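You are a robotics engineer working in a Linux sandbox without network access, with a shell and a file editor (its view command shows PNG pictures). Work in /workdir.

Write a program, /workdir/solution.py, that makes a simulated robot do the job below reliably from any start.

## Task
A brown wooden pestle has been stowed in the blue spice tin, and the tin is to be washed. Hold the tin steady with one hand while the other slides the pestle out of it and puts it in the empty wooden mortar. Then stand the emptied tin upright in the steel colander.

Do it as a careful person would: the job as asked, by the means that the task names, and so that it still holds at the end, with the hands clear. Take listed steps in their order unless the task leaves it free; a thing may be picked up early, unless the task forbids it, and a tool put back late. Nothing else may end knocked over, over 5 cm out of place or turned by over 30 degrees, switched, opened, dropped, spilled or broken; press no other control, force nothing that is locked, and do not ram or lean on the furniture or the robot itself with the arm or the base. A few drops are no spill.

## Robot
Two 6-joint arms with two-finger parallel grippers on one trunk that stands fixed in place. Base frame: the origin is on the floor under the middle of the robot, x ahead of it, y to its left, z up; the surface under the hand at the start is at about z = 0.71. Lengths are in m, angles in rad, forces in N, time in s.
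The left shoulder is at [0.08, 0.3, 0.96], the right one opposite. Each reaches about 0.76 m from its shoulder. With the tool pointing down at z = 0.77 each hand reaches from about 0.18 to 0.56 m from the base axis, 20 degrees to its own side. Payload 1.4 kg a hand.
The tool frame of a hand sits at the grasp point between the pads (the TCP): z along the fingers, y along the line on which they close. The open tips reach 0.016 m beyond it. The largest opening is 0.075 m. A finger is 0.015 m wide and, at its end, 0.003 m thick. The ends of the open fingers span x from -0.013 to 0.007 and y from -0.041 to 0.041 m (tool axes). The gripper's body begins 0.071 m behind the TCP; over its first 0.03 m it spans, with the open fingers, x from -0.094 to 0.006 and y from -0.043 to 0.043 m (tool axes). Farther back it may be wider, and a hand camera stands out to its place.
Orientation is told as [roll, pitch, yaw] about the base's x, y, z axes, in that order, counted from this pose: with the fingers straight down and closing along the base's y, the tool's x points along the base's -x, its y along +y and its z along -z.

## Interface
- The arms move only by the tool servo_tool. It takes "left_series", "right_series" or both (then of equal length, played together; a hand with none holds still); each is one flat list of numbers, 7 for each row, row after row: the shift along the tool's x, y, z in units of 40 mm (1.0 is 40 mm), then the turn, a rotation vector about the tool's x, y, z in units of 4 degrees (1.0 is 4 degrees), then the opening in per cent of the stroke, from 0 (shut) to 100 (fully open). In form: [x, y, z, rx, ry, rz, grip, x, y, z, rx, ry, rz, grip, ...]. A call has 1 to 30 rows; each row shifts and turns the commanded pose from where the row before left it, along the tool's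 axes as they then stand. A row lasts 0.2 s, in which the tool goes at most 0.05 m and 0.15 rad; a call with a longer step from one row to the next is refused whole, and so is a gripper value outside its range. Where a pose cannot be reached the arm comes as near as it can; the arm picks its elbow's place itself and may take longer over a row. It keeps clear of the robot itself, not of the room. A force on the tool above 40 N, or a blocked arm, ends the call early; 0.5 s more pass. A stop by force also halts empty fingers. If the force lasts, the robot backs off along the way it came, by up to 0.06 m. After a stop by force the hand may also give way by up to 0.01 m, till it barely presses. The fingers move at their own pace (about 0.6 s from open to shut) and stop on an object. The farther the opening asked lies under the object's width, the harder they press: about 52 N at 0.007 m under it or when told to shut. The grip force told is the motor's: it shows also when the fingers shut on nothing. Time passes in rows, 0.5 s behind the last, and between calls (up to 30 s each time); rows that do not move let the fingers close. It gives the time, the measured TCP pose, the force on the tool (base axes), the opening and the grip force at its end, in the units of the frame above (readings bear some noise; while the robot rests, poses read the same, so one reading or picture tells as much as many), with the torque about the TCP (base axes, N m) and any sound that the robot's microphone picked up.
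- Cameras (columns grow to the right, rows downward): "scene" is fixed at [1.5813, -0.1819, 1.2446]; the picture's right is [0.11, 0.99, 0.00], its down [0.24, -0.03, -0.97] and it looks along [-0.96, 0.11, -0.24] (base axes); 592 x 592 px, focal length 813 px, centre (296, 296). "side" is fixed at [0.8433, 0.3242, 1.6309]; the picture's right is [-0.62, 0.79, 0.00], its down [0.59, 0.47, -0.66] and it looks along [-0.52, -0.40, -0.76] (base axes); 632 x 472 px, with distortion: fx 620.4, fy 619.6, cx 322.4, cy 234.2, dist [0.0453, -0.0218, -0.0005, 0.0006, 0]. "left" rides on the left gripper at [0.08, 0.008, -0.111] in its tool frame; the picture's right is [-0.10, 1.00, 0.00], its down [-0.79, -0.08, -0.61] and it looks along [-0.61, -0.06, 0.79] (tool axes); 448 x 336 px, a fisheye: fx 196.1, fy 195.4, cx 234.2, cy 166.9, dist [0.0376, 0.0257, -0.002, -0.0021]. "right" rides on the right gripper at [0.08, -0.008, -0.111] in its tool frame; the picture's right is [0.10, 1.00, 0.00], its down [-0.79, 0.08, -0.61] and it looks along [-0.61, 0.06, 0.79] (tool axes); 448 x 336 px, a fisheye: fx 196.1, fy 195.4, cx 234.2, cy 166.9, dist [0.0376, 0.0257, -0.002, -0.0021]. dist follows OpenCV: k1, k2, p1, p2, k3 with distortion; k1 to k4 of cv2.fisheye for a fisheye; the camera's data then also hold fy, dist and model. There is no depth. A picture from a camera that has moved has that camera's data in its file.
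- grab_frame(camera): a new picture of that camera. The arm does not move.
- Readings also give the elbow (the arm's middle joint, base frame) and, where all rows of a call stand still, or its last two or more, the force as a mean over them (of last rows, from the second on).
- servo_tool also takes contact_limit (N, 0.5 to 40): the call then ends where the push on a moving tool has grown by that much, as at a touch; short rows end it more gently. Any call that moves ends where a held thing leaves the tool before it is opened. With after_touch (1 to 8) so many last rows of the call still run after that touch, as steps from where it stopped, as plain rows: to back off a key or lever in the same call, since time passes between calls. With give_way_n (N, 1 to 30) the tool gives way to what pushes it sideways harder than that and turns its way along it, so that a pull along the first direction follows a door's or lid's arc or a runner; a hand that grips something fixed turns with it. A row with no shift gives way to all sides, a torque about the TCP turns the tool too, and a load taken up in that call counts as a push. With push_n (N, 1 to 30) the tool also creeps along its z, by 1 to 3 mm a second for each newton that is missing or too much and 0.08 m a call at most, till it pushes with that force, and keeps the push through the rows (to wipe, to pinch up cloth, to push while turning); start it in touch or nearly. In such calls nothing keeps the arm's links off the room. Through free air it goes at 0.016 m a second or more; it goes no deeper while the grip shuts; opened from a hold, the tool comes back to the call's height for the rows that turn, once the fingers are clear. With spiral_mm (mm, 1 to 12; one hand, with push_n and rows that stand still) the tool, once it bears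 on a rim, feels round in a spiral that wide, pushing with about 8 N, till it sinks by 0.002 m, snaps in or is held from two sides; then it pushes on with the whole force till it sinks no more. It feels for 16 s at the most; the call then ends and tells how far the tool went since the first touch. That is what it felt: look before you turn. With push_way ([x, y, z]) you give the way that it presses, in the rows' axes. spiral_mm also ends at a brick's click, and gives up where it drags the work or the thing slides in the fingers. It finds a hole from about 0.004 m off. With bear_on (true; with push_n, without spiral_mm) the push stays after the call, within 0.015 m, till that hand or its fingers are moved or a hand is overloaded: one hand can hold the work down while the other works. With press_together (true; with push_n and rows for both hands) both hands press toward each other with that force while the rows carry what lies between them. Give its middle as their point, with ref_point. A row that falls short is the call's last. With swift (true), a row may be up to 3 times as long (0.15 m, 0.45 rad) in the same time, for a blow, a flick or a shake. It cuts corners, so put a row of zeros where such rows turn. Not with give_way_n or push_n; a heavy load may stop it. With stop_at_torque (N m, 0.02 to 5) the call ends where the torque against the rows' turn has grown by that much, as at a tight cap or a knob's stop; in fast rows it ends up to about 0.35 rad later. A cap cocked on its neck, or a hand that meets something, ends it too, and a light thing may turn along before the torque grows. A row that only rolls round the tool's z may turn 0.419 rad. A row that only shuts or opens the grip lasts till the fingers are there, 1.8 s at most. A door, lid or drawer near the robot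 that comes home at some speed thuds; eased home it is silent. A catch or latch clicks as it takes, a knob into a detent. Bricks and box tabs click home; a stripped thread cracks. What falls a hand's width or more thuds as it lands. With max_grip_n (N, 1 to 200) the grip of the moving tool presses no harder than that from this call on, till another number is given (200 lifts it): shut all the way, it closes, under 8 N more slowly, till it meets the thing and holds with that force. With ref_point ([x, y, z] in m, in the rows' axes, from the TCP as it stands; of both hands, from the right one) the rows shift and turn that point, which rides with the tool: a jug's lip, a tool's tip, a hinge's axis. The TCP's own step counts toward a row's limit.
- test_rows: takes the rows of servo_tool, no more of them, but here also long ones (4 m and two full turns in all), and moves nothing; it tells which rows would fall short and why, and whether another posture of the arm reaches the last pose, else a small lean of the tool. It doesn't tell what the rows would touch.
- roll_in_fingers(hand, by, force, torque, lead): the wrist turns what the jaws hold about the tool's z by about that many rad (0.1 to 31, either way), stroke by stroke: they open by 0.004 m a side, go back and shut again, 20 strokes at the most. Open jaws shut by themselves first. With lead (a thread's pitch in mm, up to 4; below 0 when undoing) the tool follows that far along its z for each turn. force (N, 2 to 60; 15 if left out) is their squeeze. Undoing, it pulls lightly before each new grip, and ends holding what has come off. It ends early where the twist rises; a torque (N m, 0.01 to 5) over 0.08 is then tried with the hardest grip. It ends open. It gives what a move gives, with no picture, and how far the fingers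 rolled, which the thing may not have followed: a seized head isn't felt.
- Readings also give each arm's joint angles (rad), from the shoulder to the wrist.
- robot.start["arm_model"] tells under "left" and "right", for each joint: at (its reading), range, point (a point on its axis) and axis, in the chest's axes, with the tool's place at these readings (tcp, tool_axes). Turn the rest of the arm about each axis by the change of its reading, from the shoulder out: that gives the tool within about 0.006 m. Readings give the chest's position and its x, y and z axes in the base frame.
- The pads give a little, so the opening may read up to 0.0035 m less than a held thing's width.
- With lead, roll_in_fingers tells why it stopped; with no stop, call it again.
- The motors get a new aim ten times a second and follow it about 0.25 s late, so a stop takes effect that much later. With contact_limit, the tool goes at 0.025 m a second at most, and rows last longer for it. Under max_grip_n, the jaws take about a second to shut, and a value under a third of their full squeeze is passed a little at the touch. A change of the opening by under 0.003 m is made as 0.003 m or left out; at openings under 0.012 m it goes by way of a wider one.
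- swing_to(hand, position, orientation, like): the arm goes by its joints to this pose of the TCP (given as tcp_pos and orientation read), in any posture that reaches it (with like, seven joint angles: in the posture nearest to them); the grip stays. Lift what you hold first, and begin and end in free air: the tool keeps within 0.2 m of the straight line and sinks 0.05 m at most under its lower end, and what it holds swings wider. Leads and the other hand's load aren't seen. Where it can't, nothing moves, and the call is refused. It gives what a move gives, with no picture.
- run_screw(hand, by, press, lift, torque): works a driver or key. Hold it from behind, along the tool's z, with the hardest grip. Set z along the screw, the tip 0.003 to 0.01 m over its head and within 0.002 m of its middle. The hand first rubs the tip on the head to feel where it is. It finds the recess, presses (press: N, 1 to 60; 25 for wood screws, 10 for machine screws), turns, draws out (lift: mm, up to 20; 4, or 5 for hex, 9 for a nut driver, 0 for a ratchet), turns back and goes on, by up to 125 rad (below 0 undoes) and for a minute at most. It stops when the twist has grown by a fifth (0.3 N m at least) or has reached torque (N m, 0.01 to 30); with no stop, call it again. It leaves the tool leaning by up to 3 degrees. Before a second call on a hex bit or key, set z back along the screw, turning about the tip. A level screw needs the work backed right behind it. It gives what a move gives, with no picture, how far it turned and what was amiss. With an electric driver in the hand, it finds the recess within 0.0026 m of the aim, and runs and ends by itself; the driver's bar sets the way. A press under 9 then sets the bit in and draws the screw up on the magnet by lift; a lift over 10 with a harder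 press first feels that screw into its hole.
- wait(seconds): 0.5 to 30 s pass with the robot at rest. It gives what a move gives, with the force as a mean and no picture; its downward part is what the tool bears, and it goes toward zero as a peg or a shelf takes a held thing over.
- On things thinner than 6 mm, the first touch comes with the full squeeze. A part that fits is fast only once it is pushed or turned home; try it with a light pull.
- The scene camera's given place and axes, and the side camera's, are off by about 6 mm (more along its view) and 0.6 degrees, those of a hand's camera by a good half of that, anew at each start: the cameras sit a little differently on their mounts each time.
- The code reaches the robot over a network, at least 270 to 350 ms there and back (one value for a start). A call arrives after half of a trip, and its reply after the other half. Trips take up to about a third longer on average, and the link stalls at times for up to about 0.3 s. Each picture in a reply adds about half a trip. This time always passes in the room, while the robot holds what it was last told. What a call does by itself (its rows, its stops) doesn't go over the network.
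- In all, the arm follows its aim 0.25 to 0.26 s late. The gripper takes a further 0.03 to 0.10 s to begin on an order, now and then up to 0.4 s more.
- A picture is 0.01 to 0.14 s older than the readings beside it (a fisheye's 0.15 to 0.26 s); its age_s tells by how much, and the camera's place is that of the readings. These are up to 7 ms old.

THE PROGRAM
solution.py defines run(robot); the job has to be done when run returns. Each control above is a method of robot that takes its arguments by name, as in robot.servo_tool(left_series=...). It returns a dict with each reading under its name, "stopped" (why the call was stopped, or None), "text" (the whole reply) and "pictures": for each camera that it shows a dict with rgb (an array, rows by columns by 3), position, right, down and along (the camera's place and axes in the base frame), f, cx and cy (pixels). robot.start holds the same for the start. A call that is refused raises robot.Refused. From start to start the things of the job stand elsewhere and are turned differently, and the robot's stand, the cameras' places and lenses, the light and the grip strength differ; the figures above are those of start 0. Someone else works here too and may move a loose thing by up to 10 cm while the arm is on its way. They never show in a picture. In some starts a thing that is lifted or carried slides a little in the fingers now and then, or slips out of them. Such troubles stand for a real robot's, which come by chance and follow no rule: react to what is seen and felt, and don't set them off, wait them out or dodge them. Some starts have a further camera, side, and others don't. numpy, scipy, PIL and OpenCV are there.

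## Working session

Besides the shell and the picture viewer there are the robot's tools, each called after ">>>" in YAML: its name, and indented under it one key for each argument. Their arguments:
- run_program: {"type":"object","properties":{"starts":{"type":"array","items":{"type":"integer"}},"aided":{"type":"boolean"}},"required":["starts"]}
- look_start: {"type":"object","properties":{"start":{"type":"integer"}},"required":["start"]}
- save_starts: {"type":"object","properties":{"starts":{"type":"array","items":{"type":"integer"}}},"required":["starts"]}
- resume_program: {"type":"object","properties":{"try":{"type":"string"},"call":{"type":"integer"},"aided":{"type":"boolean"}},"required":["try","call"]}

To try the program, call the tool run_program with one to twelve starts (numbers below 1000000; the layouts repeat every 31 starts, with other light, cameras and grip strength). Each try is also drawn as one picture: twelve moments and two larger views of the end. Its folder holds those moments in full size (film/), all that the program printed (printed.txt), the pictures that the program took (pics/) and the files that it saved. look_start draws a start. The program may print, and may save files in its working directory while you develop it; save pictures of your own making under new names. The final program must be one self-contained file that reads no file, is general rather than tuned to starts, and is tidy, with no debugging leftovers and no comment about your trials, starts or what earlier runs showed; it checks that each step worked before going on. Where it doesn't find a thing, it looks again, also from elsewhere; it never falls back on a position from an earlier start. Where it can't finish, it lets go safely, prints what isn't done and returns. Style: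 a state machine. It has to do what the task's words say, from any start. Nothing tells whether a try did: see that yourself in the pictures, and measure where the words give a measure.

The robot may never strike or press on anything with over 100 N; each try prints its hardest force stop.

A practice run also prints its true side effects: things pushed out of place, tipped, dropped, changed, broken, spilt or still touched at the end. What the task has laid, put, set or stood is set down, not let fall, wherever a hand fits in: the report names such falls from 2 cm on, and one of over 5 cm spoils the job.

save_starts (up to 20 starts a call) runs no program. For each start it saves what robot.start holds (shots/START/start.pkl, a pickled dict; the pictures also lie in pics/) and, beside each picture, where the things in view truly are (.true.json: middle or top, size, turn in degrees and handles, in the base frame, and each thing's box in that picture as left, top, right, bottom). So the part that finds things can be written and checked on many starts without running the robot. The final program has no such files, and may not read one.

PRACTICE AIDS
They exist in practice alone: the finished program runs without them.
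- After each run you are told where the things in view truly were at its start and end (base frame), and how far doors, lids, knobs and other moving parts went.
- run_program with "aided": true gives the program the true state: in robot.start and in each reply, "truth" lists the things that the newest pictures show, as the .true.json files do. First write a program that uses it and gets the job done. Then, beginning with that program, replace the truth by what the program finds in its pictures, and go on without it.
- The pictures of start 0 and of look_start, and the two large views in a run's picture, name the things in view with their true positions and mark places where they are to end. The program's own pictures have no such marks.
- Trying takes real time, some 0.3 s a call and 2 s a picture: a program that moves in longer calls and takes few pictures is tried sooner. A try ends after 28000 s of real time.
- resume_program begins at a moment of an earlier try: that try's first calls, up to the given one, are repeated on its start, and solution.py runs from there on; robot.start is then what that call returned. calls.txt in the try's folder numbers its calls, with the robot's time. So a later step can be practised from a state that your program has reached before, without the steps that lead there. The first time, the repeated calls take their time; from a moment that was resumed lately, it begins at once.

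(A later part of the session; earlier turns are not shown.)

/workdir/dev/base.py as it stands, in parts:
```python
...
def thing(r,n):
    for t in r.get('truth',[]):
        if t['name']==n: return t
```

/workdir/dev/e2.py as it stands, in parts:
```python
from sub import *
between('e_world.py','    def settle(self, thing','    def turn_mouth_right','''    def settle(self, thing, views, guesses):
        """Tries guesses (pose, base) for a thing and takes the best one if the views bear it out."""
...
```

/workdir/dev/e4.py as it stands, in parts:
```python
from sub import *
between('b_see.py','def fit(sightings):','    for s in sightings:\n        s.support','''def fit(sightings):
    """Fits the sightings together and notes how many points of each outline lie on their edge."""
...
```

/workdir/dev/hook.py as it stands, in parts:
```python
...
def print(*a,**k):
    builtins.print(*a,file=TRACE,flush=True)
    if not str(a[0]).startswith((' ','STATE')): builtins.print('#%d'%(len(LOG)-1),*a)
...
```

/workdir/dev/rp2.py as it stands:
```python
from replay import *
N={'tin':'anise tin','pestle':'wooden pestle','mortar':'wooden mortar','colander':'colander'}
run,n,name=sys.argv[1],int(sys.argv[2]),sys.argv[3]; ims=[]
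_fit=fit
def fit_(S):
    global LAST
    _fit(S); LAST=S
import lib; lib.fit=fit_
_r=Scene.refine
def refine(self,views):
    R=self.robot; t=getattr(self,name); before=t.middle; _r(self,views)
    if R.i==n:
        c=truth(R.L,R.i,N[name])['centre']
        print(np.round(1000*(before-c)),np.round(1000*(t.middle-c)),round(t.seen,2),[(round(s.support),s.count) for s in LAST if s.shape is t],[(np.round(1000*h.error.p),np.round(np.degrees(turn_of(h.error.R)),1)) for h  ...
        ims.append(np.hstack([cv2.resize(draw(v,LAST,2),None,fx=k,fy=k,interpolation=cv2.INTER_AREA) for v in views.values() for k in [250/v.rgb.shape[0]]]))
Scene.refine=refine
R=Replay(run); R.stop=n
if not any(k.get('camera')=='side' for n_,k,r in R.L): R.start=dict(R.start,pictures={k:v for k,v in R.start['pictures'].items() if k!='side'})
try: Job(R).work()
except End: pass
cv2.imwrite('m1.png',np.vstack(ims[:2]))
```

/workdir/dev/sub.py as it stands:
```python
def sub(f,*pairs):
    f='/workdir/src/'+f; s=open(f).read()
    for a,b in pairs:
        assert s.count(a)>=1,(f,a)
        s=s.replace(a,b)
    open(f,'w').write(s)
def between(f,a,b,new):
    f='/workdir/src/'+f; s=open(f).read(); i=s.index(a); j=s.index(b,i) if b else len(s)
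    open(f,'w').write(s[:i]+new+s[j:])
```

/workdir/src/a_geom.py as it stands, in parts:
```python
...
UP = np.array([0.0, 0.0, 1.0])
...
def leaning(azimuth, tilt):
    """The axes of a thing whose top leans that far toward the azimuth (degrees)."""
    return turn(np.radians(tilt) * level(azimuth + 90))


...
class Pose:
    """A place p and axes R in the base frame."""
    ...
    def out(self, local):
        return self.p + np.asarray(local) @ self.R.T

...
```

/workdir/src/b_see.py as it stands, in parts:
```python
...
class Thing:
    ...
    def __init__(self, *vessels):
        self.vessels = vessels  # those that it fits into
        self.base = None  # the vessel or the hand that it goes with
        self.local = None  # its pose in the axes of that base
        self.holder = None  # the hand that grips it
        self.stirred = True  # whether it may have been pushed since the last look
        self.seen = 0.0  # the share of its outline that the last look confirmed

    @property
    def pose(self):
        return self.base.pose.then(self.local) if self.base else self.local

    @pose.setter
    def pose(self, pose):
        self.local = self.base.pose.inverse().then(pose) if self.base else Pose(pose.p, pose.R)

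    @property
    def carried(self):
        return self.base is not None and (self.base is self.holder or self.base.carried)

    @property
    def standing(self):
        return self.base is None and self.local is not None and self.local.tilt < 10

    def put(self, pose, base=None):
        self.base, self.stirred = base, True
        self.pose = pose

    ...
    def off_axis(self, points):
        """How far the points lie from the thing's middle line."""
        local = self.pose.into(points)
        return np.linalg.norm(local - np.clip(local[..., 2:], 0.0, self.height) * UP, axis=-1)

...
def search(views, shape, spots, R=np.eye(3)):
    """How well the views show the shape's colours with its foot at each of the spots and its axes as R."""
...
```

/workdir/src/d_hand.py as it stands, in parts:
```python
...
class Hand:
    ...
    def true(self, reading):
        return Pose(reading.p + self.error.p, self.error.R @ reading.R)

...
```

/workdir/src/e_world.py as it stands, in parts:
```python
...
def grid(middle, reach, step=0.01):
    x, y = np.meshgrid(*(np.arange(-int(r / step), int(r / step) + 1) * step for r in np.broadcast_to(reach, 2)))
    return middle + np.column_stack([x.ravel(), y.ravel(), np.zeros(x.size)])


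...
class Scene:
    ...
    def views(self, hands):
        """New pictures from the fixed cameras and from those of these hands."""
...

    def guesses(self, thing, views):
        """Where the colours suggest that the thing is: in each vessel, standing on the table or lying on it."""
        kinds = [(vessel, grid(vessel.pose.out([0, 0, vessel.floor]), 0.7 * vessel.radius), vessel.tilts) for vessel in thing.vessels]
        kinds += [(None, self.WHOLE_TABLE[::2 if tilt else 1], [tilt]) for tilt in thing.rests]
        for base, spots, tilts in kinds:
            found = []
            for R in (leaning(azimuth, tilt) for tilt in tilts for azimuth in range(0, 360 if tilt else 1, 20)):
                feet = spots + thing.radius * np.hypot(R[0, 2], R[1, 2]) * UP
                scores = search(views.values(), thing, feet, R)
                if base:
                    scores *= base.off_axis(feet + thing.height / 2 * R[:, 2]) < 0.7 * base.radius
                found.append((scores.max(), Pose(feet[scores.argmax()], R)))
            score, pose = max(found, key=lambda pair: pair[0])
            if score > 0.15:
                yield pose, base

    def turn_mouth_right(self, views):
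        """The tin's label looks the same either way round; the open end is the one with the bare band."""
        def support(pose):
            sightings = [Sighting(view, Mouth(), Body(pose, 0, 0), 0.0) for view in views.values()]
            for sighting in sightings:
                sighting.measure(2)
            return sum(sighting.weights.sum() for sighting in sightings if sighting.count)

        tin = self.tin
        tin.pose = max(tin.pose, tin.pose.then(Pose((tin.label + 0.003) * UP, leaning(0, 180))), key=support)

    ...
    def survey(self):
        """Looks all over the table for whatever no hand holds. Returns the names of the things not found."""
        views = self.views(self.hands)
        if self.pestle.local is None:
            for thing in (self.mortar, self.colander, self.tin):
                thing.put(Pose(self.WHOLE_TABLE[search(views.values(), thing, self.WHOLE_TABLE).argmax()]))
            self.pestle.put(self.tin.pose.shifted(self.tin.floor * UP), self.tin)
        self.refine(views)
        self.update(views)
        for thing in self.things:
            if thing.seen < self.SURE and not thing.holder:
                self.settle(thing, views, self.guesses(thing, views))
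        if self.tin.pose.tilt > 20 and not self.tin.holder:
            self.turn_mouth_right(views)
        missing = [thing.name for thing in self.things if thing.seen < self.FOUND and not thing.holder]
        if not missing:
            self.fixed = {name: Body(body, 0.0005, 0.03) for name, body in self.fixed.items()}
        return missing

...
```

```bash
cd /workdir/dev; cat replay.py | head -60; sed -i 's/ims\[:2\]/ims[:4]/' rp2.py; python rp2.py 016_start104 83 pestle
```

```text
from lib import *
class End(BaseException): pass
class Replay:
    class Refused(Exception): pass
    def __init__(s,run):
        s.L=pickle.load(open(glob.glob('/workdir/runs/%s*/log.pkl'%run)[0],'rb')); s.start=s.L[0][2]; s.i=0; s.stop=10**9
    def __getattr__(s,n):
        def g(**k):
            if n=='test_rows' and (s.i+1>=len(s.L) or s.L[s.i+1][0]!=n): return {'text':'every row is in reach'}
            s.i+=1
            while s.i<len(s.L) and s.L[s.i][0]=='test_rows' and n!='test_rows': s.i+=1
            if s.i>=len(s.L) or s.i>s.stop: raise End()
            if s.L[s.i][0]!=n: print('replay differs at',s.i,s.L[s.i][0],n); raise End()
            return s.L[s.i][2]
        return g
def truth(L,i,name):
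    for j in range(i,-1,-1):
        for x in L[j][2].get('truth') or []:
            if x['name']==name: return x
def snapviews(run,n):
    """views and sightings of the look that ended with call n, as fitted"""
    d=glob.glob('/workdir/runs/%s*/'%run)[0]; L=pickle.load(open(d+'log.pkl','rb')); S=[s for s in pickle.load(open(d+'snap.pkl','rb')) if s['n']==n+1][-1]
    V={}
    for j,c in enumerate(S['cams']):
        pic=L[n-len(S['cams'])+1+j][2]['pictures'][c]; b=S['bodies'][c]
        V[c]=View(pic,Body(Pose(*S['after']['bodies'][c]),0,0),Pose(b[3],b[4])); V[c].hide_behind(S['balls'])
    T={};sights=[]
    m,c=Mortar(),Colander(); ti=Tin(m,c)
    for t in(m,c,ti,Pestle(ti,m,c)):
        if S['after']['things'][t.name] is None: continue
        t.pose=Pose(*S['after']['things'][t.name]); T[t.name]=t
        for v in V.values():
            s=Sighting(v,t,Body(t.pose,0,0),0.01); s.measure(3); sights.append(s)
    return V,T,sights,L
[ 1. -9. 14.] [ 6. 12. 24.] 0.13 [(10, 81), (10, 81), (0, 0), (14, 81)] [(array([-1., -2., -9.]), array([-0.3,  1.8, -0.1])), (array([ 6.,  4., -4.]), array([-0.2,  1.2, -2.4]))]
[ 6. 12. 24.] [ 6. 12. 24.] 0.13 [(10, 81), (10, 81), (0, 0), (14, 80)] [(array([-1., -2., -9.]), array([-0.3,  1.8, -0.2])), (array([ 6.,  4., -4.]), array([-0.2,  1.2, -2.5]))]
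[-2.  8. 26.] [ 1.  4. 26.] 0.18 [(26, 81), (4, 82), (0, 0), (19, 82)] [(array([-1., -1., -9.]), array([-0.3,  1.8, -0.2])), (array([ 5.,  5., -3.]), array([-0.3,  1.3, -2.5]))]
[-207. -382.  -88.] [-206. -384.  -84.] 0.47 [(98, 138), (0, 0), (0, 0), (0, 51)] [(array([-1., -1., -9.]), array([-0.3,  1.8, -0.2])), (array([ 6.,  4., -4.]), array([-0.2,  1.2, -2.4]))]
```

```bash
cd /workdir; sed -n '/STATE take_tin/,$p' runs/016_start5/trace.txt | cut -c1-240 | tail -32; echo; sed -n '/STATE place_pestle/,/STATE take_tin/p' runs/016_start103/trace.txt | cut -c1-240 | head -40
```

```text
  #99 look mor 0.49 e[2, -3, 0] | col 0.39 e[4, -6, -2] | tin 0.72 e[0, -4, 0] t0/0 | pes 0.66 e[-2, 1, -6] t46/50 l[4, -1, -6][0.8, 2.5, 1.7]
  #100 l n4 at [0.593 0.002 0.869] miss [-1.3 -1.4 -0.3] [ 0.2  0.1 -0. ] F [-1.2, 0.0, 2.0] w 0.075 
  #103 look mor 0.46 e[2, -3, 0] | col 0.37 e[4, -7, -2] | tin 0.71 e[0, -4, 0] t0/0 | pes 0.64 e[-1, 0, -6] t46/50 l[3, -1, -6][1.2, 3.4, 2.1]
  #104 l n3 at [ 0.609 -0.001  0.852] miss [-0.6 -2.3 -0.9] [ 0.5 -0.3 -0.2] F [3.4, -2.9, 0.9] w 0.075 
  #107 look mor 0.47 e[2, -3, 0] | col 0.40 e[4, -7, -2] | tin 0.72 e[0, -4, 0] t0/0 | pes 0.62 e[-1, 1, -6] t46/50 l[4, -1, -6][1.2, 3.7, 1.8]
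  #108 l n3 at [ 0.627 -0.002  0.833] miss [ 0.3  0.6 -0.1] [ 0.3 -0.2 -0. ] F [-9.4, 5.5, 1.0] w 0.075 
  #111 look mor 0.48 e[2, -3, 0] | col 0.46 e[4, -7, -2] | tin 0.73 e[0, -4, 0] t0/0 | pes 0.64 e[-1, 1, -6] t46/50 l[3, -2, -6][1.2, 3.5, 1.5]
  #115 look mor 0.48 e[2, -3, 0] | col 0.47 e[4, -7, -2] | tin 0.74 e[0, -4, 0] t0/0 | pes 0.64 e[-2, 1, -6] t46/50 l[3, -1, -7][1.2, 3.4, 1.4]
 took 0.0706 54.7
  #116 l n4 at [0.623 0.001 0.855] miss [11.9  2.6  5.9] [-0.3  1.7  0.4] F [6.8, -4.7, -3.2] w 0.07 
  #119 look mor 0.46 e[2, -3, 0] | col 0.38 e[4, -7, -2] | tin 0.74 e[1, -5, 0] t3/2 ih[-5, 1, 123] | pes 0.66 e[-1, 1, -6] t46/50 l[3, -2, -7][1.5, 2.5, 1.4]
  #119 look mor 0.46 e[2, -3, 0] | col 0.38 e[4, -7, -2] | tin 0.74 e[1, -4, 0] t3/2 ih[-5, 1, 123] | pes 0.66 e[-1, 1, -6] t46/50 l[3, -2, -7][1.6, 2.6, 1.4]
STATE place_tin #119 cpu 28
 place tin [0.    0.    0.022] az -10 lean 0 cost 0.17
  #121 l n31 at [0.481 0.225 0.977] miss [ 6.1 -2.1 -1.7] [ 0.1  0.2 -0.6] F [-2.1, -0.2, -0.5] w 0.0671 
  #124 look mor 0.53 e[2, -3, 0] | col 0.51 e[4, -7, -2] | tin 0.70 e[2, -2, -4] t4/3 ih[1, -1, 122] | pes 0.69 e[-1, 1, -6] t46/50 l[4, -2, -10][-1.1, 3.6, 2.3]
  #125 l n3 at [0.494 0.224 0.981] miss [-1.7 -0.6 -0. ] [-0.  -0.6 -0.2] F [-4.8, 1.0, -3.8] w 0.0671 
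  #128 look mor 0.54 e[2, -3, 0] | col 0.49 e[4, -7, -2] | tin 0.69 e[2, -3, -4] t1/1 ih[1, -1, 123] | pes 0.69 e[-1, 1, -6] t46/50 l[3, -1, -9][-1.0, 3.5, 2.8]
  #129 l n7 at [0.498 0.221 0.923] miss [-9.7 -1.7 -2.4] [ 0.4 -1.1  0.5] F [-0.5, 1.1, -0.3] w 0.0 stopped in row 7 (left hand): the held thing left the tool; the commanded pose is now the measured one
place_tin: the tin slipped out of the left hand
STATE recover #129 cpu 31
  #131 l n6 at [0.46  0.229 0.964] miss [-2.3  0.  -1. ] [ 0.1 -0.3  0.1] F [5.3, -1.8, -0.2] w 0.0748 
  #132 l n11 at [0.299 0.319 1.049] miss [ 1.2 -1.5  0.8] [-0.1  0.  -0.1] F [2.8, 0.1, -0.6] w 0.0748 
  #133 r n2 at [ 0.297 -0.32   1.054] miss [ 0.4  1.1 -5.2] [ 0.1 -0.9  0.1] F [0.8, -1.7, 3.0] w 0.0748 
STATE survey #133 cpu 32
  #137 look mor 0.61 e[2, -3, 0] | col 0.65 e[4, -7, -2] | tin 0.25 e[3, -7, 69] t1/0 | pes 0.60 e[-1, 1, -6] t46/50 l[8, -7, -11][-1.0, 2.8, 2.7] r[11, -2, -4][-3.4, -0.2, 4.9]
  #137 look mor 0.61 e[2, -3, 0] | col 0.65 e[4, -7, -2] | tin 0.25 e[3, -7, 69] t1/0 | pes 0.60 e[-1, 1, -6] t46/50 l[8, -7, -11][-1.0, 2.8, 2.7] r[11, -2, -4][-3.4, -0.2, 4.9]
  #137 look mor 0.61 e[2, -2, 0] | col 0.65 e[3, -7, -2] | tin 0.66 e[4, -8, -6] t1/0 | pes 0.60 e[-1, 1, -6] t46/50 l[7, -7, -9][-1.0, 3.2, 2.9] r[11, -2, -4][-3.4, -0.1, 4.8]
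  #137 look mor 0.61 e[2, -3, 0] | col 0.66 e[4, -7, -2] | tin 0.48 e[3, -7, -22] t0/0 | pes 0.60 e[-1, 1, -6] t46/50 l[8, -6, -10][-1.0, 2.9, 2.7] r[11, -2, -4][-3.4, -0.2, 4.9]
  #137 look mor 0.62 e[2, -3, 0] | col 0.66 e[3, -7, -2] | tin 0.18 e[39, 8, -70] t93/0 | pes 0.60 e[-1, 1, -6] t46/50 l[8, -6, -12][-1.0, 2.7, 2.7] r[11, -2, -4][-3.4, -0.2, 5.0]
STATE finish #137 cpu 44
Done: the pestle is in the mortar and the tin stands in the colander.

STATE place_pestle #59 cpu 18
 place pestle [0.015 0.018 0.031] az 50 lean -130 cost 0.05
  #60 r n21 at [ 0.459 -0.223  1.005] miss [11.4 -3.2 10.4] [-0.1 -0.9  1.9] F [0.1, -0.6, -0.2] w 0.0406 
  #63 look mor 0.57 e[4, 3, 0] | col 0.47 e[0, -2, -2] | tin 0.51 e[2, 0, 0] t0/0 | pes 0.62 e[-1, 2, -3] t35/34 ih[-2, -2, 209] r[0, 0, -10][-1.3, -2.8, 1.6]
  #64 r n2 at [ 0.452 -0.223  1.022] miss [-2.4  2.6  2.9] [-0.3 -0.2 -0. ] F [2.9, 1.0, -1.6] w 0.0406 
  #67 look mor 0.58 e[4, 3, 0] | col 0.47 e[0, -2, -2] | tin 0.51 e[2, 0, 0] t0/0 | pes 0.58 e[-2, 2, -2] t37/37 ih[-3, -3, 209] r[-2, 2, -11][-1.0, -3.0, 1.6]
  #68 r n6 at [ 0.453 -0.23   0.962] miss [ 1.1 -2.6  0.4] [0.3 0.  0.4] F [-0.4, 0.1, 0.3] w 0.0406 
  #71 look mor 0.54 e[4, 3, 0] | col 0.45 e[0, -2, -2] | tin 0.48 e[1, 0, 0] t0/0 | pes 0.56 e[0, 4, -6] t38/38 ih[-4, -4, 213] r[0, 1, -12][-0.3, -2.5, 1.1]
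  #72 r n4 at [ 0.451 -0.231  0.924] miss [-0.5 -1.5  1.4] [-0.2  0.  -0. ] F [-0.8, 0.3, 0.5] w 0.0406 
  #75 look mor 0.52 e[4, 3, 0] | col 0.44 e[0, -2, -2] | tin 0.42 e[1, 0, 0] t0/0 | pes 0.57 e[1, 3, -8] t37/38 ih[-4, -3, 213] r[1, 3, -10][-2.1, -1.8, 1.2]
  #75 look mor 0.53 e[4, 3, 0] | col 0.44 e[0, -2, -2] | tin 0.42 e[1, 0, 0] t0/0 | pes 0.57 e[0, 2, -8] t36/38 ih[-4, -4, 213] r[1, 3, -10][-2.1, -1.7, 1.2]
place_pestle: the right hand cannot reach [ 0.45 -0.23  0.89]
STATE recover #75 cpu 22
STATE survey #75 cpu 22
  #79 look mor 0.51 e[4, 3, 0] | col 0.41 e[0, -2, -2] | tin 0.52 e[1, 0, 0] t0/0 | pes 0.56 e[-1, 1, -8] t36/38 ih[-2, -2, 213] l[7, 2, -12][1.4, 2.0, 1.3] r[1, 3, -10][-2.1, -1.8, 1.2]
  #79 look mor 0.51 e[4, 3, 0] | col 0.41 e[0, -2, -2] | tin 0.53 e[1, 0, 0] t0/0 | pes 0.55 e[-1, 1, -9] t36/38 ih[-2, -2, 213] l[7, 2, -12][1.4, 2.0, 1.3] r[1, 3, -10][-2.1, -1.8, 1.2]
STATE place_pestle #79 cpu 23
 place pestle [0.004 0.023 0.031] az 20 lean -100 cost 0.06
  #80 r n23 at [ 0.493 -0.252  1.023] miss [ 3.6  2.2 -5.6] [ 0.5 -0.4 -1. ] F [-7.1, 0.4, -3.6] w 0.0405 
  #83 look mor 0.60 e[4, 4, 0] | col 0.47 e[0, -2, -2] | tin 0.49 e[2, 0, 0] t0/0 | pes 0.57 e[0, 3, -2] t37/37 ih[-3, -3, 209] r[-2, 0, -10][-0.5, -4.0, 0.7]
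  #84 r n2 at [ 0.499 -0.249  1.019] miss [-0.2  0.2  0.1] [-0.2  0.4  0.2] F [-1.3, -0.7, -1.3] w 0.0405 
  #87 look mor 0.57 e[4, 4, 0] | col 0.47 e[0, -2, -2] | tin 0.49 e[2, 0, 0] t0/0 | pes 0.54 e[0, 2, -1] t38/38 ih[-3, -3, 209] r[-3, 0, -11][-0.6, -4.1, 0.6]
  #88 r n6 at [ 0.503 -0.25   0.965] miss [-2.8 -0.6  3.2] [ 0.4 -0.1 -0.4] F [-0.6, -1.0, 1.4] w 0.0405 
  #91 look mor 0.53 e[4, 4, 0] | col 0.47 e[0, -2, -2] | tin 0.50 e[2, 0, 0] t0/0 | pes 0.47 e[1, 5, -5] t37/38 ih[-5, -5, 209] r[-3, 3, -15][-1.1, -4.4, 0.3]
  #92 r n5 at [ 0.498 -0.251  0.921] miss [-0.6 -0.5  0.9] [-0.3 -0.1  0.1] F [0.0, -0.2, 2.8] w 0.0405 
  #95 look mor 0.49 e[4, 3, 0] | col 0.47 e[0, -2, -2] | tin 0.51 e[2, -1, 0] t0/0 | pes 0.48 e[2, 6, -7] t39/39 ih[-5, -5, 209] r[-3, 7, -16][-0.3, -4.3, -0.3]
  #96 r n8 at [ 0.498 -0.248  0.895] miss [-2.9  3.4  2. ] [-0.5 -0.3 -0.1] F [-0.1, 0.4, 0.7] w 0.0405 
  #98 r n5 at [ 0.478 -0.263  0.945] miss [-12.8   6.3   2.1] [-0.9 -1.7 -1.5] F [4.0, -0.1, -2.1] w 0.0745 
  #99 r n16 at [ 0.298 -0.32   1.048] miss [2.5 0.3 0.8] [-0.2  0.  -0.3] F [0.3, -1.5, -2.0] w 0.0745 
STATE survey #99 cpu 26
  #103 look mor 0.59 e[4, 3, 0] | col 0.42 e[0, -2, -2] | tin 0.57 e[2, 0, 0] t0/0 | pes 0.46 e[7, 2, -6] t46/49 l[8, 3, -12][1.5, 2.0, 1.5] r[16, 6, -8][-0.5, 2.1, 3.3]
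  #103 look mor 0.58 e[3, 3, 0] | col 0.42 e[0, -2, -2] | tin 0.57 e[2, 0, 0] t0/0 | pes 0.46 e[7, 2, -6] t46/49 l[8, 3, -12][1.5, 2.0, 1.5] r[16, 6, -9][-0.5, 2.1, 3.3]
STATE take_tin #103 cpu 27
```

View /workdir/dev/m1.png

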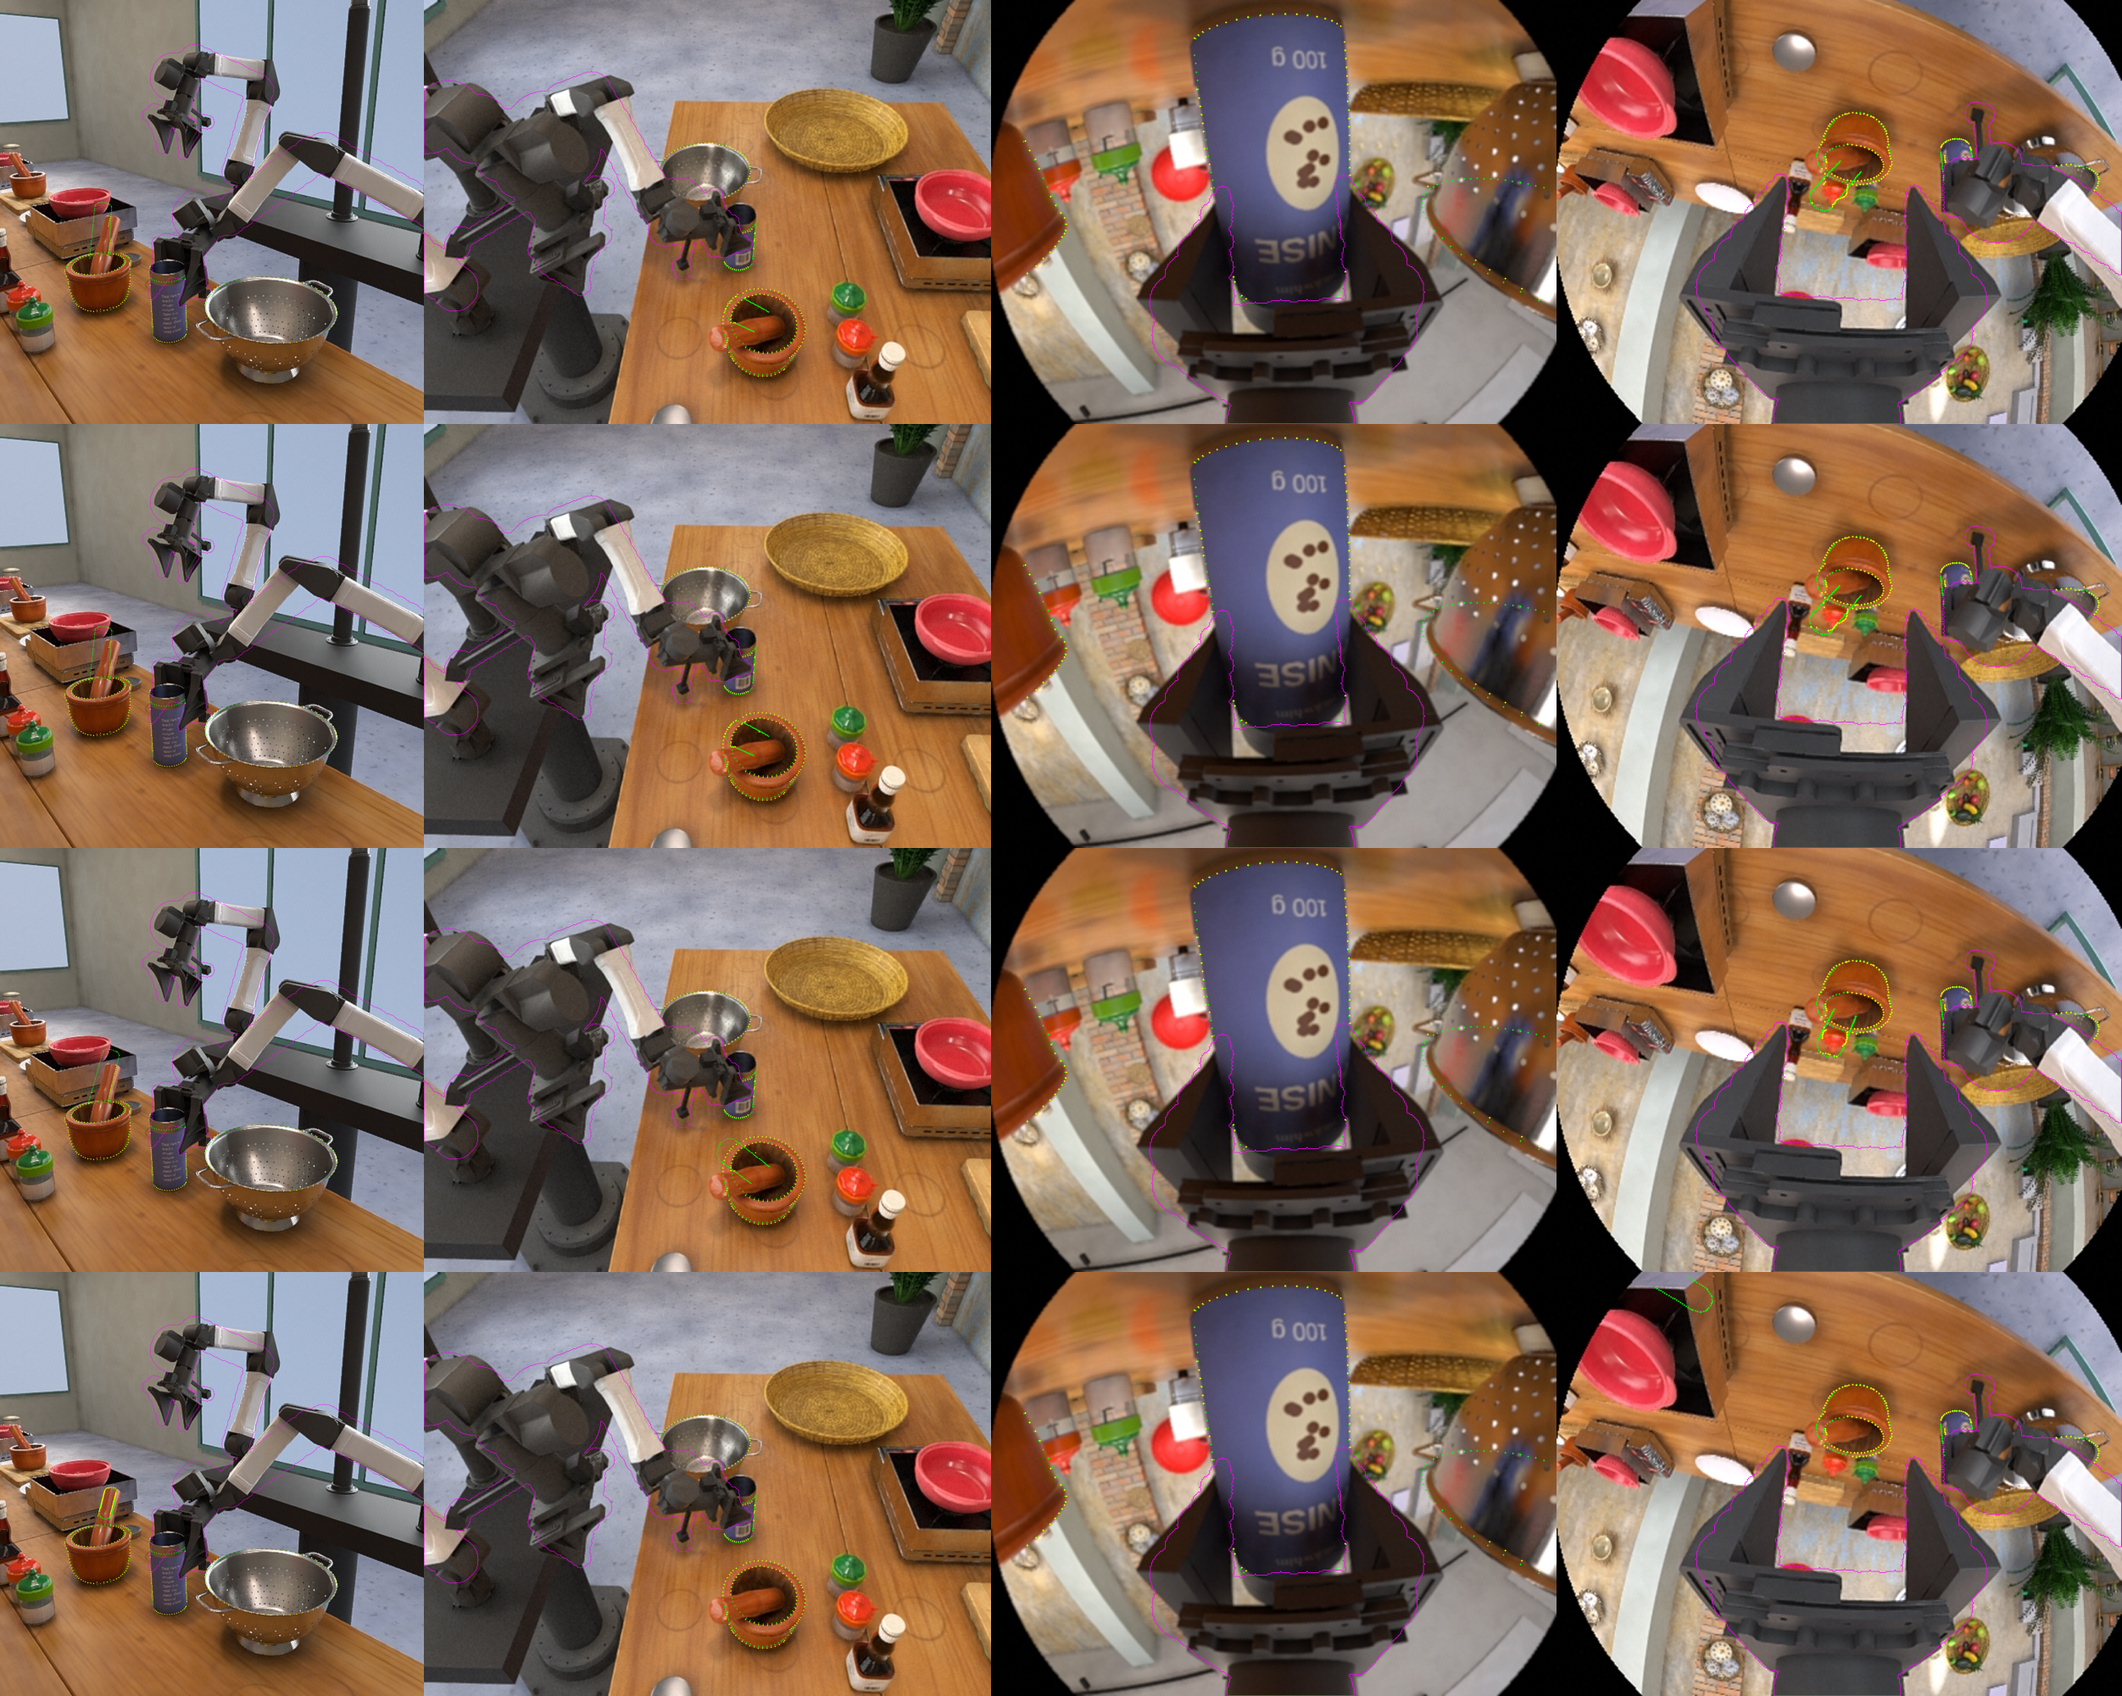

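```bash
cd /workdir/dev; cat sub.py; cat rp.py | head -40; python - <<'E'
import json,glob
zs=set(); cams={}
for f in sorted(glob.glob('/workdir/shots/*/pics/*scene.true.json')):
    d=json.load(open(f))
    T=d if isinstance(d,list) else d.get('things',d)
    for t in T:
        if t['name']=='wooden mortar': zs.add(t['centre'][2])
print(zs)
print(sum(1 for d in glob.glob('/workdir/shots/*') if not glob.glob(d+'/pics/*side.png')), len(glob.glob('/workdir/shots/*')))
E
awk 'length>120{print FILENAME": "FNR": "length}' ../src/*.py | wc -l
```

```text
def sub(f,*pairs):
    f='/workdir/src/'+f; s=open(f).read()
    for a,b in pairs:
        assert s.count(a)>=1,(f,a)
        s=s.replace(a,b)
    open(f,'w').write(s)
def between(f,a,b,new):
    f='/workdir/src/'+f; s=open(f).read(); i=s.index(a); j=s.index(b,i) if b else len(s)
    open(f,'w').write(s[:i]+new+s[j:])
# replay logged runs through the current source; print the looks where an estimate is far from the truth
from replay import *
N={'tin':'anise tin','pestle':'wooden pestle','mortar':'wooden mortar','colander':'colander'}
def report(self,kind):
    R=self.robot; out=[]; bad=False
    for t in self.things:
        x=truth(R.L,R.i,N[t.name])
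        if not x: continue
        e=np.round(1000*(t.middle-x['centre'])).astype(int); out.append('%s %.2f %s'%(t.name[:3],t.seen,e.tolist())); bad|=abs(e).max()>18 or t.seen<0.2
    if bad: print('  #%d'%R.i,kind,' | '.join(out),flush=True)
_l,_s=Scene.look,Scene.survey
def look(self,h): _l(self,h); report(self,'look')
def survey(self): m=_s(self); report(self,'survey'); return m
Scene.look,Scene.survey=look,survey
for s in sys.argv[1:]:
    R=Replay(s); print(s)
    if not any(k.get('camera')=='side' for n,k,r in R.L): R.start=dict(R.start,pictures={k:v for k,v in R.start['pictures'].items() if k!='side'})
    try: Job(R).work()
    except End: print('  end at',R.i,'of',len(R.L))
{0.761}
0 40
35
```

```bash
cd /workdir/dev; cp -r ../src ../src_v2; python - <<'E'
from sub import *
between('e_world.py','    def guesses(self, thing, views):','    def turn_mouth_right','''    def guesses(self, thing, views):
        """Where the colours suggest that the thing is: in each vessel and on the table, at each likely tilt."""
        kinds = [(vessel, grid(vessel.pose.out([0, 0, vessel.floor]), 0.7 * vessel.radius), tilt)
                 for vessel in thing.vessels for tilt in vessel.tilts]
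        kinds += [(None, self.WHOLE_TABLE[::2 if tilt else 1], tilt) for tilt in thing.rests]
        for base, spots, tilt in kinds:
            found = []
            for azimuth in range(0, 360 if tilt else 1, 20):
                R = leaning(azimuth, tilt)
                feet = spots + thing.radius * np.sin(np.radians(tilt)) * UP
                scores = search(views.values(), thing, feet, R)
                if base:
                    scores *= base.off_axis(feet + thing.height / 2 * R[:, 2]) < 0.7 * base.radius
                found.append((scores.max(), Pose(feet[scores.argmax()], R)))
            score, pose = max(found, key=lambda pair: pair[0])
            if score > 0.15:
                yield pose, base

''')
sub('e_world.py',('''            if thing.seen < self.SURE and not thing.holder:
''','''            if (thing.seen < self.SURE or thing.lying) and not thing.holder:
'''))
sub('b_see.py',('''    def put(self, pose, base=None):''','''    @property
    def lying(self):
        return self.base is None and self.local.tilt > 20

    def put(self, pose, base=None):'''),
("return self.base is None and self.local is not None and self.local.tilt < 10","return self.base is None and self.local.tilt < 10"))
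E
python rp2.py 016_start104 83 pestle
```

```text
[ 1. -9. 14.] [ 6. 12. 24.] 0.13 [(10, 81), (10, 81), (0, 0), (14, 81)] [(array([-1., -2., -9.]), array([-0.3,  1.8, -0.1])), (array([ 6.,  4., -4.]), array([-0.2,  1.2, -2.4]))]
[ 6. 12. 24.] [ 6. 12. 24.] 0.13 [(10, 81), (10, 81), (0, 0), (14, 80)] [(array([-1., -2., -9.]), array([-0.3,  1.8, -0.2])), (array([ 6.,  4., -4.]), array([-0.2,  1.2, -2.5]))]
[-2.  8. 26.] [ 1.  4. 26.] 0.18 [(26, 81), (4, 82), (0, 0), (19, 82)] [(array([-1., -1., -9.]), array([-0.3,  1.8, -0.2])), (array([ 5.,  5., -3.]), array([-0.3,  1.3, -2.5]))]
[-3. -6.  9.] [-3.  4. -1.] 0.49 [(44, 67), (26, 65), (0, 0), (37, 67)] [(array([-1., -2., -9.]), array([-0.3,  1.8, -0.2])), (array([ 3.,  2., -9.]), array([ 0.2,  0.5, -2.5]))]
[-207. -382.  -88.] [-206. -384.  -84.] 0.47 [(98, 138), (0, 0), (0, 0), (0, 51)] [(array([-1., -1., -9.]), array([-0.3,  1.8, -0.2])), (array([ 6.,  4., -4.]), array([-0.2,  1.2, -2.4]))]
```

```bash
cd /workdir/src; awk 'length>120{print FILENAME":"FNR":"$0}' *.py; python -m pyflakes --version 2>&1 | head -1; python -m flake8 --version 2>&1 | head -1
```

```text
b_see.py:46:    return grey(inner) * ramp(inner[0], 5.0, 4.7) * np.maximum(ramp(warmer, 0.1, 0.4), ramp(outer[0] - inner[0], 0.2, 0.6))
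b_see.py:112:        return np.hypot(foot[0], foot[1]) < self.radius and 0.0 < foot[2] + 0.01 < self.height + 0.02 and thing.pose.tilt < 75
b_see.py:181:        return [(inside, brown, 1.0), (silhouette([(0.038, -0.012), (0.036, self.height + 0.012)], eye, 0.02), brown, -1.0)]
b_see.py:205:    wall, thick = np.array([(0, 0.022), (0.055, 0.022), (0.09, 0.05), (0.108, 0.085), (0.116, 0.119), (0.147, 0.122)]), 0.003
b_see.py:332:            inner, outer = (colours(self.view.sample(self.view.soft, pixels + shifts + d * normals)) for d in (-2.5, 2.5))
b_see.py:383:            rows = np.hstack([slope, np.cross(world - s.body.p, slope), -slope, -np.cross(world - s.view.body.p, slope)])
b_see.py:397:    for way, reach, tolerances in ((0.008, 6, (40, 15, 6)), (0.008, 6, (6, 3)), (0, 6, (3,)), (0, 4, (2,)), (0, 3, (1.5,))):
c_arm.py:21:    parts += [balls_on([(-0.044, 0, -0.1), (-0.044, 0, -0.18)], 0.031), balls_on([(-0.1, 0, -0.16), (-0.1, 0, -0.17)], 0.055),
c_arm.py:22:              balls_on([(-0.014, 0, -0.118), (0.08, 0, -0.118)], 0.008), balls_on([(0.088, -0.007, -0.119), (0.088, 0.007, -0.119)], 0.016)]
c_arm.py:65:            angles = np.clip(angles + step / max(1.0, 2 * abs(step).max()), *(self.limits + np.multiply(margin, (0.1, -0.1))).T)
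c_arm.py:75:        return 3 * np.exp(-abs(self.limits - angles[:, None]).min() / 0.1) + 2 * np.exp(-self.bend(self.forward(angles)[1]) / 0.015)
e_world.py:66:            sightings[thing] = [Sighting(view, thing, body, 0.025 if thing.carried else 0.015) for view in views.values()]
e_world.py:81:        """Tries guesses (pose, base) for a thing in turn, and takes one only where the views bear it out clearly better."""
f_plan.py:51:        if self.angles is None or not reaches(hand, [self.pose(self.STANDOFF, rise) for rise in (0.0, self.perch)], self.angles):
f_plan.py:54:        self.balls = np.vstack([hand.chain.balls(self.angles), *(placed(shape, self.pose(back)) for back in (0.0, self.STANDOFF))])
f_plan.py:55:        above = [placed(shape, self.pose(self.STANDOFF, rise)) for rise in np.arange(0.02, max(0.06, self.perch) + 0.01, 0.02)]
f_plan.py:64:        return self.thing is other.thing and abs(self.azimuth - other.azimuth) < 12 and abs(self.pitch - other.pitch) < 8
f_plan.py:72:        self.thing, self.vessel, self.foot, self.R, self.azimuth, self.rise, self.cost = thing, vessel, foot, R, azimuth, rise, cost
f_plan.py:106:        poses.append(Pose(foot - back * inside * np.tan(tilt) / 2, turn(tilt * np.cross(UP, back)) @ upright).then(tool))
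f_plan.py:114:        angles = hand.solve(above.toward(Pose(above.p - 0.08 * level(outward), pointing(outward, 15)), ease), margin=0.5)
f_plan.py:168:            grips = [Grip(hand, self.tin, height, azimuth, pitch, 0.02, 20 * (height - 0.105) + 0.001 * abs(azimuth - outward))
f_plan.py:170:            grip = cheapest(grip for grip in grips if grip.check(self.scene) and reaches(hand, [grip.pose(0.0, 0.035)], grip.angles))
f_plan.py:183:        grips = [Grip(hand, thing, height, heading(thing.pose.axis) + turned, pitch, 0.04, 0.05 * rank + 0.005 * abs(roll), roll)
f_plan.py:186:        grips = [grip for grip in grips if grip.check(self.scene) and reaches(grip.hand, [grip.pose(0.0, 0.035)], grip.angles)]
f_plan.py:218:        places = [Place(self.tin, self.colander, self.colander.floor * UP, np.eye(3), azimuth, 0.125, 0.001 * abs(azimuth - outward))
f_plan.py:226:        return [np.array([x, colander[1] - aside, TABLE]) for x in (front, front + 0.05) for aside in (0.21, 0.25, 0.29)]
f_plan.py:230:        places = [Place(self.tin, None, spot, np.eye(3), azimuth, 0.04) for spot in spots for azimuth in range(-135, 136, 15)]
f_plan.py:235:        places = [Place(thing, None, spot + thing.radius * UP - 0.07 * level(top), leaning(top, 87), top + roll, 0.04, 3 + 3 * level(top)[0])
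f_plan.py:266:                balls = np.vstack([balls, placed(load.balls(), hand.true(hand.chain.forward(angles)[0]).then(load.local))])
f_plan.py:292:            stops += [raised(hand, pose, rise) for rise in (0.04, 0.13)] + [hand.solve(pose.shifted(s), margin=0.3) for s in shifts]
g_job.py:37:        return not pestle.holder and pestle.seen > Scene.FOUND and mortar.contains(pestle) and mortar.off_axis(pestle.middle) < mortar.radius
g_job.py:119:        thing.put(thing.pose if place.vessel else Pose(thing.pose.p * [1, 1, 0] + place.foot * UP, place.R), place.vessel)
g_job.py:165:                self.travel(hand, Pose(hand.park.p + np.multiply(shift, (1, hand.side, 1)), pointing(hand.side * azimuth, pitch)))
g_job.py:189:            way = need(self.plan.draw(pestle.local.inverse(), hand.angles, 0.3), "the right hand cannot draw the pestle out")
python3.13: No module named pyflakes
python3.13: No module named flake8
```

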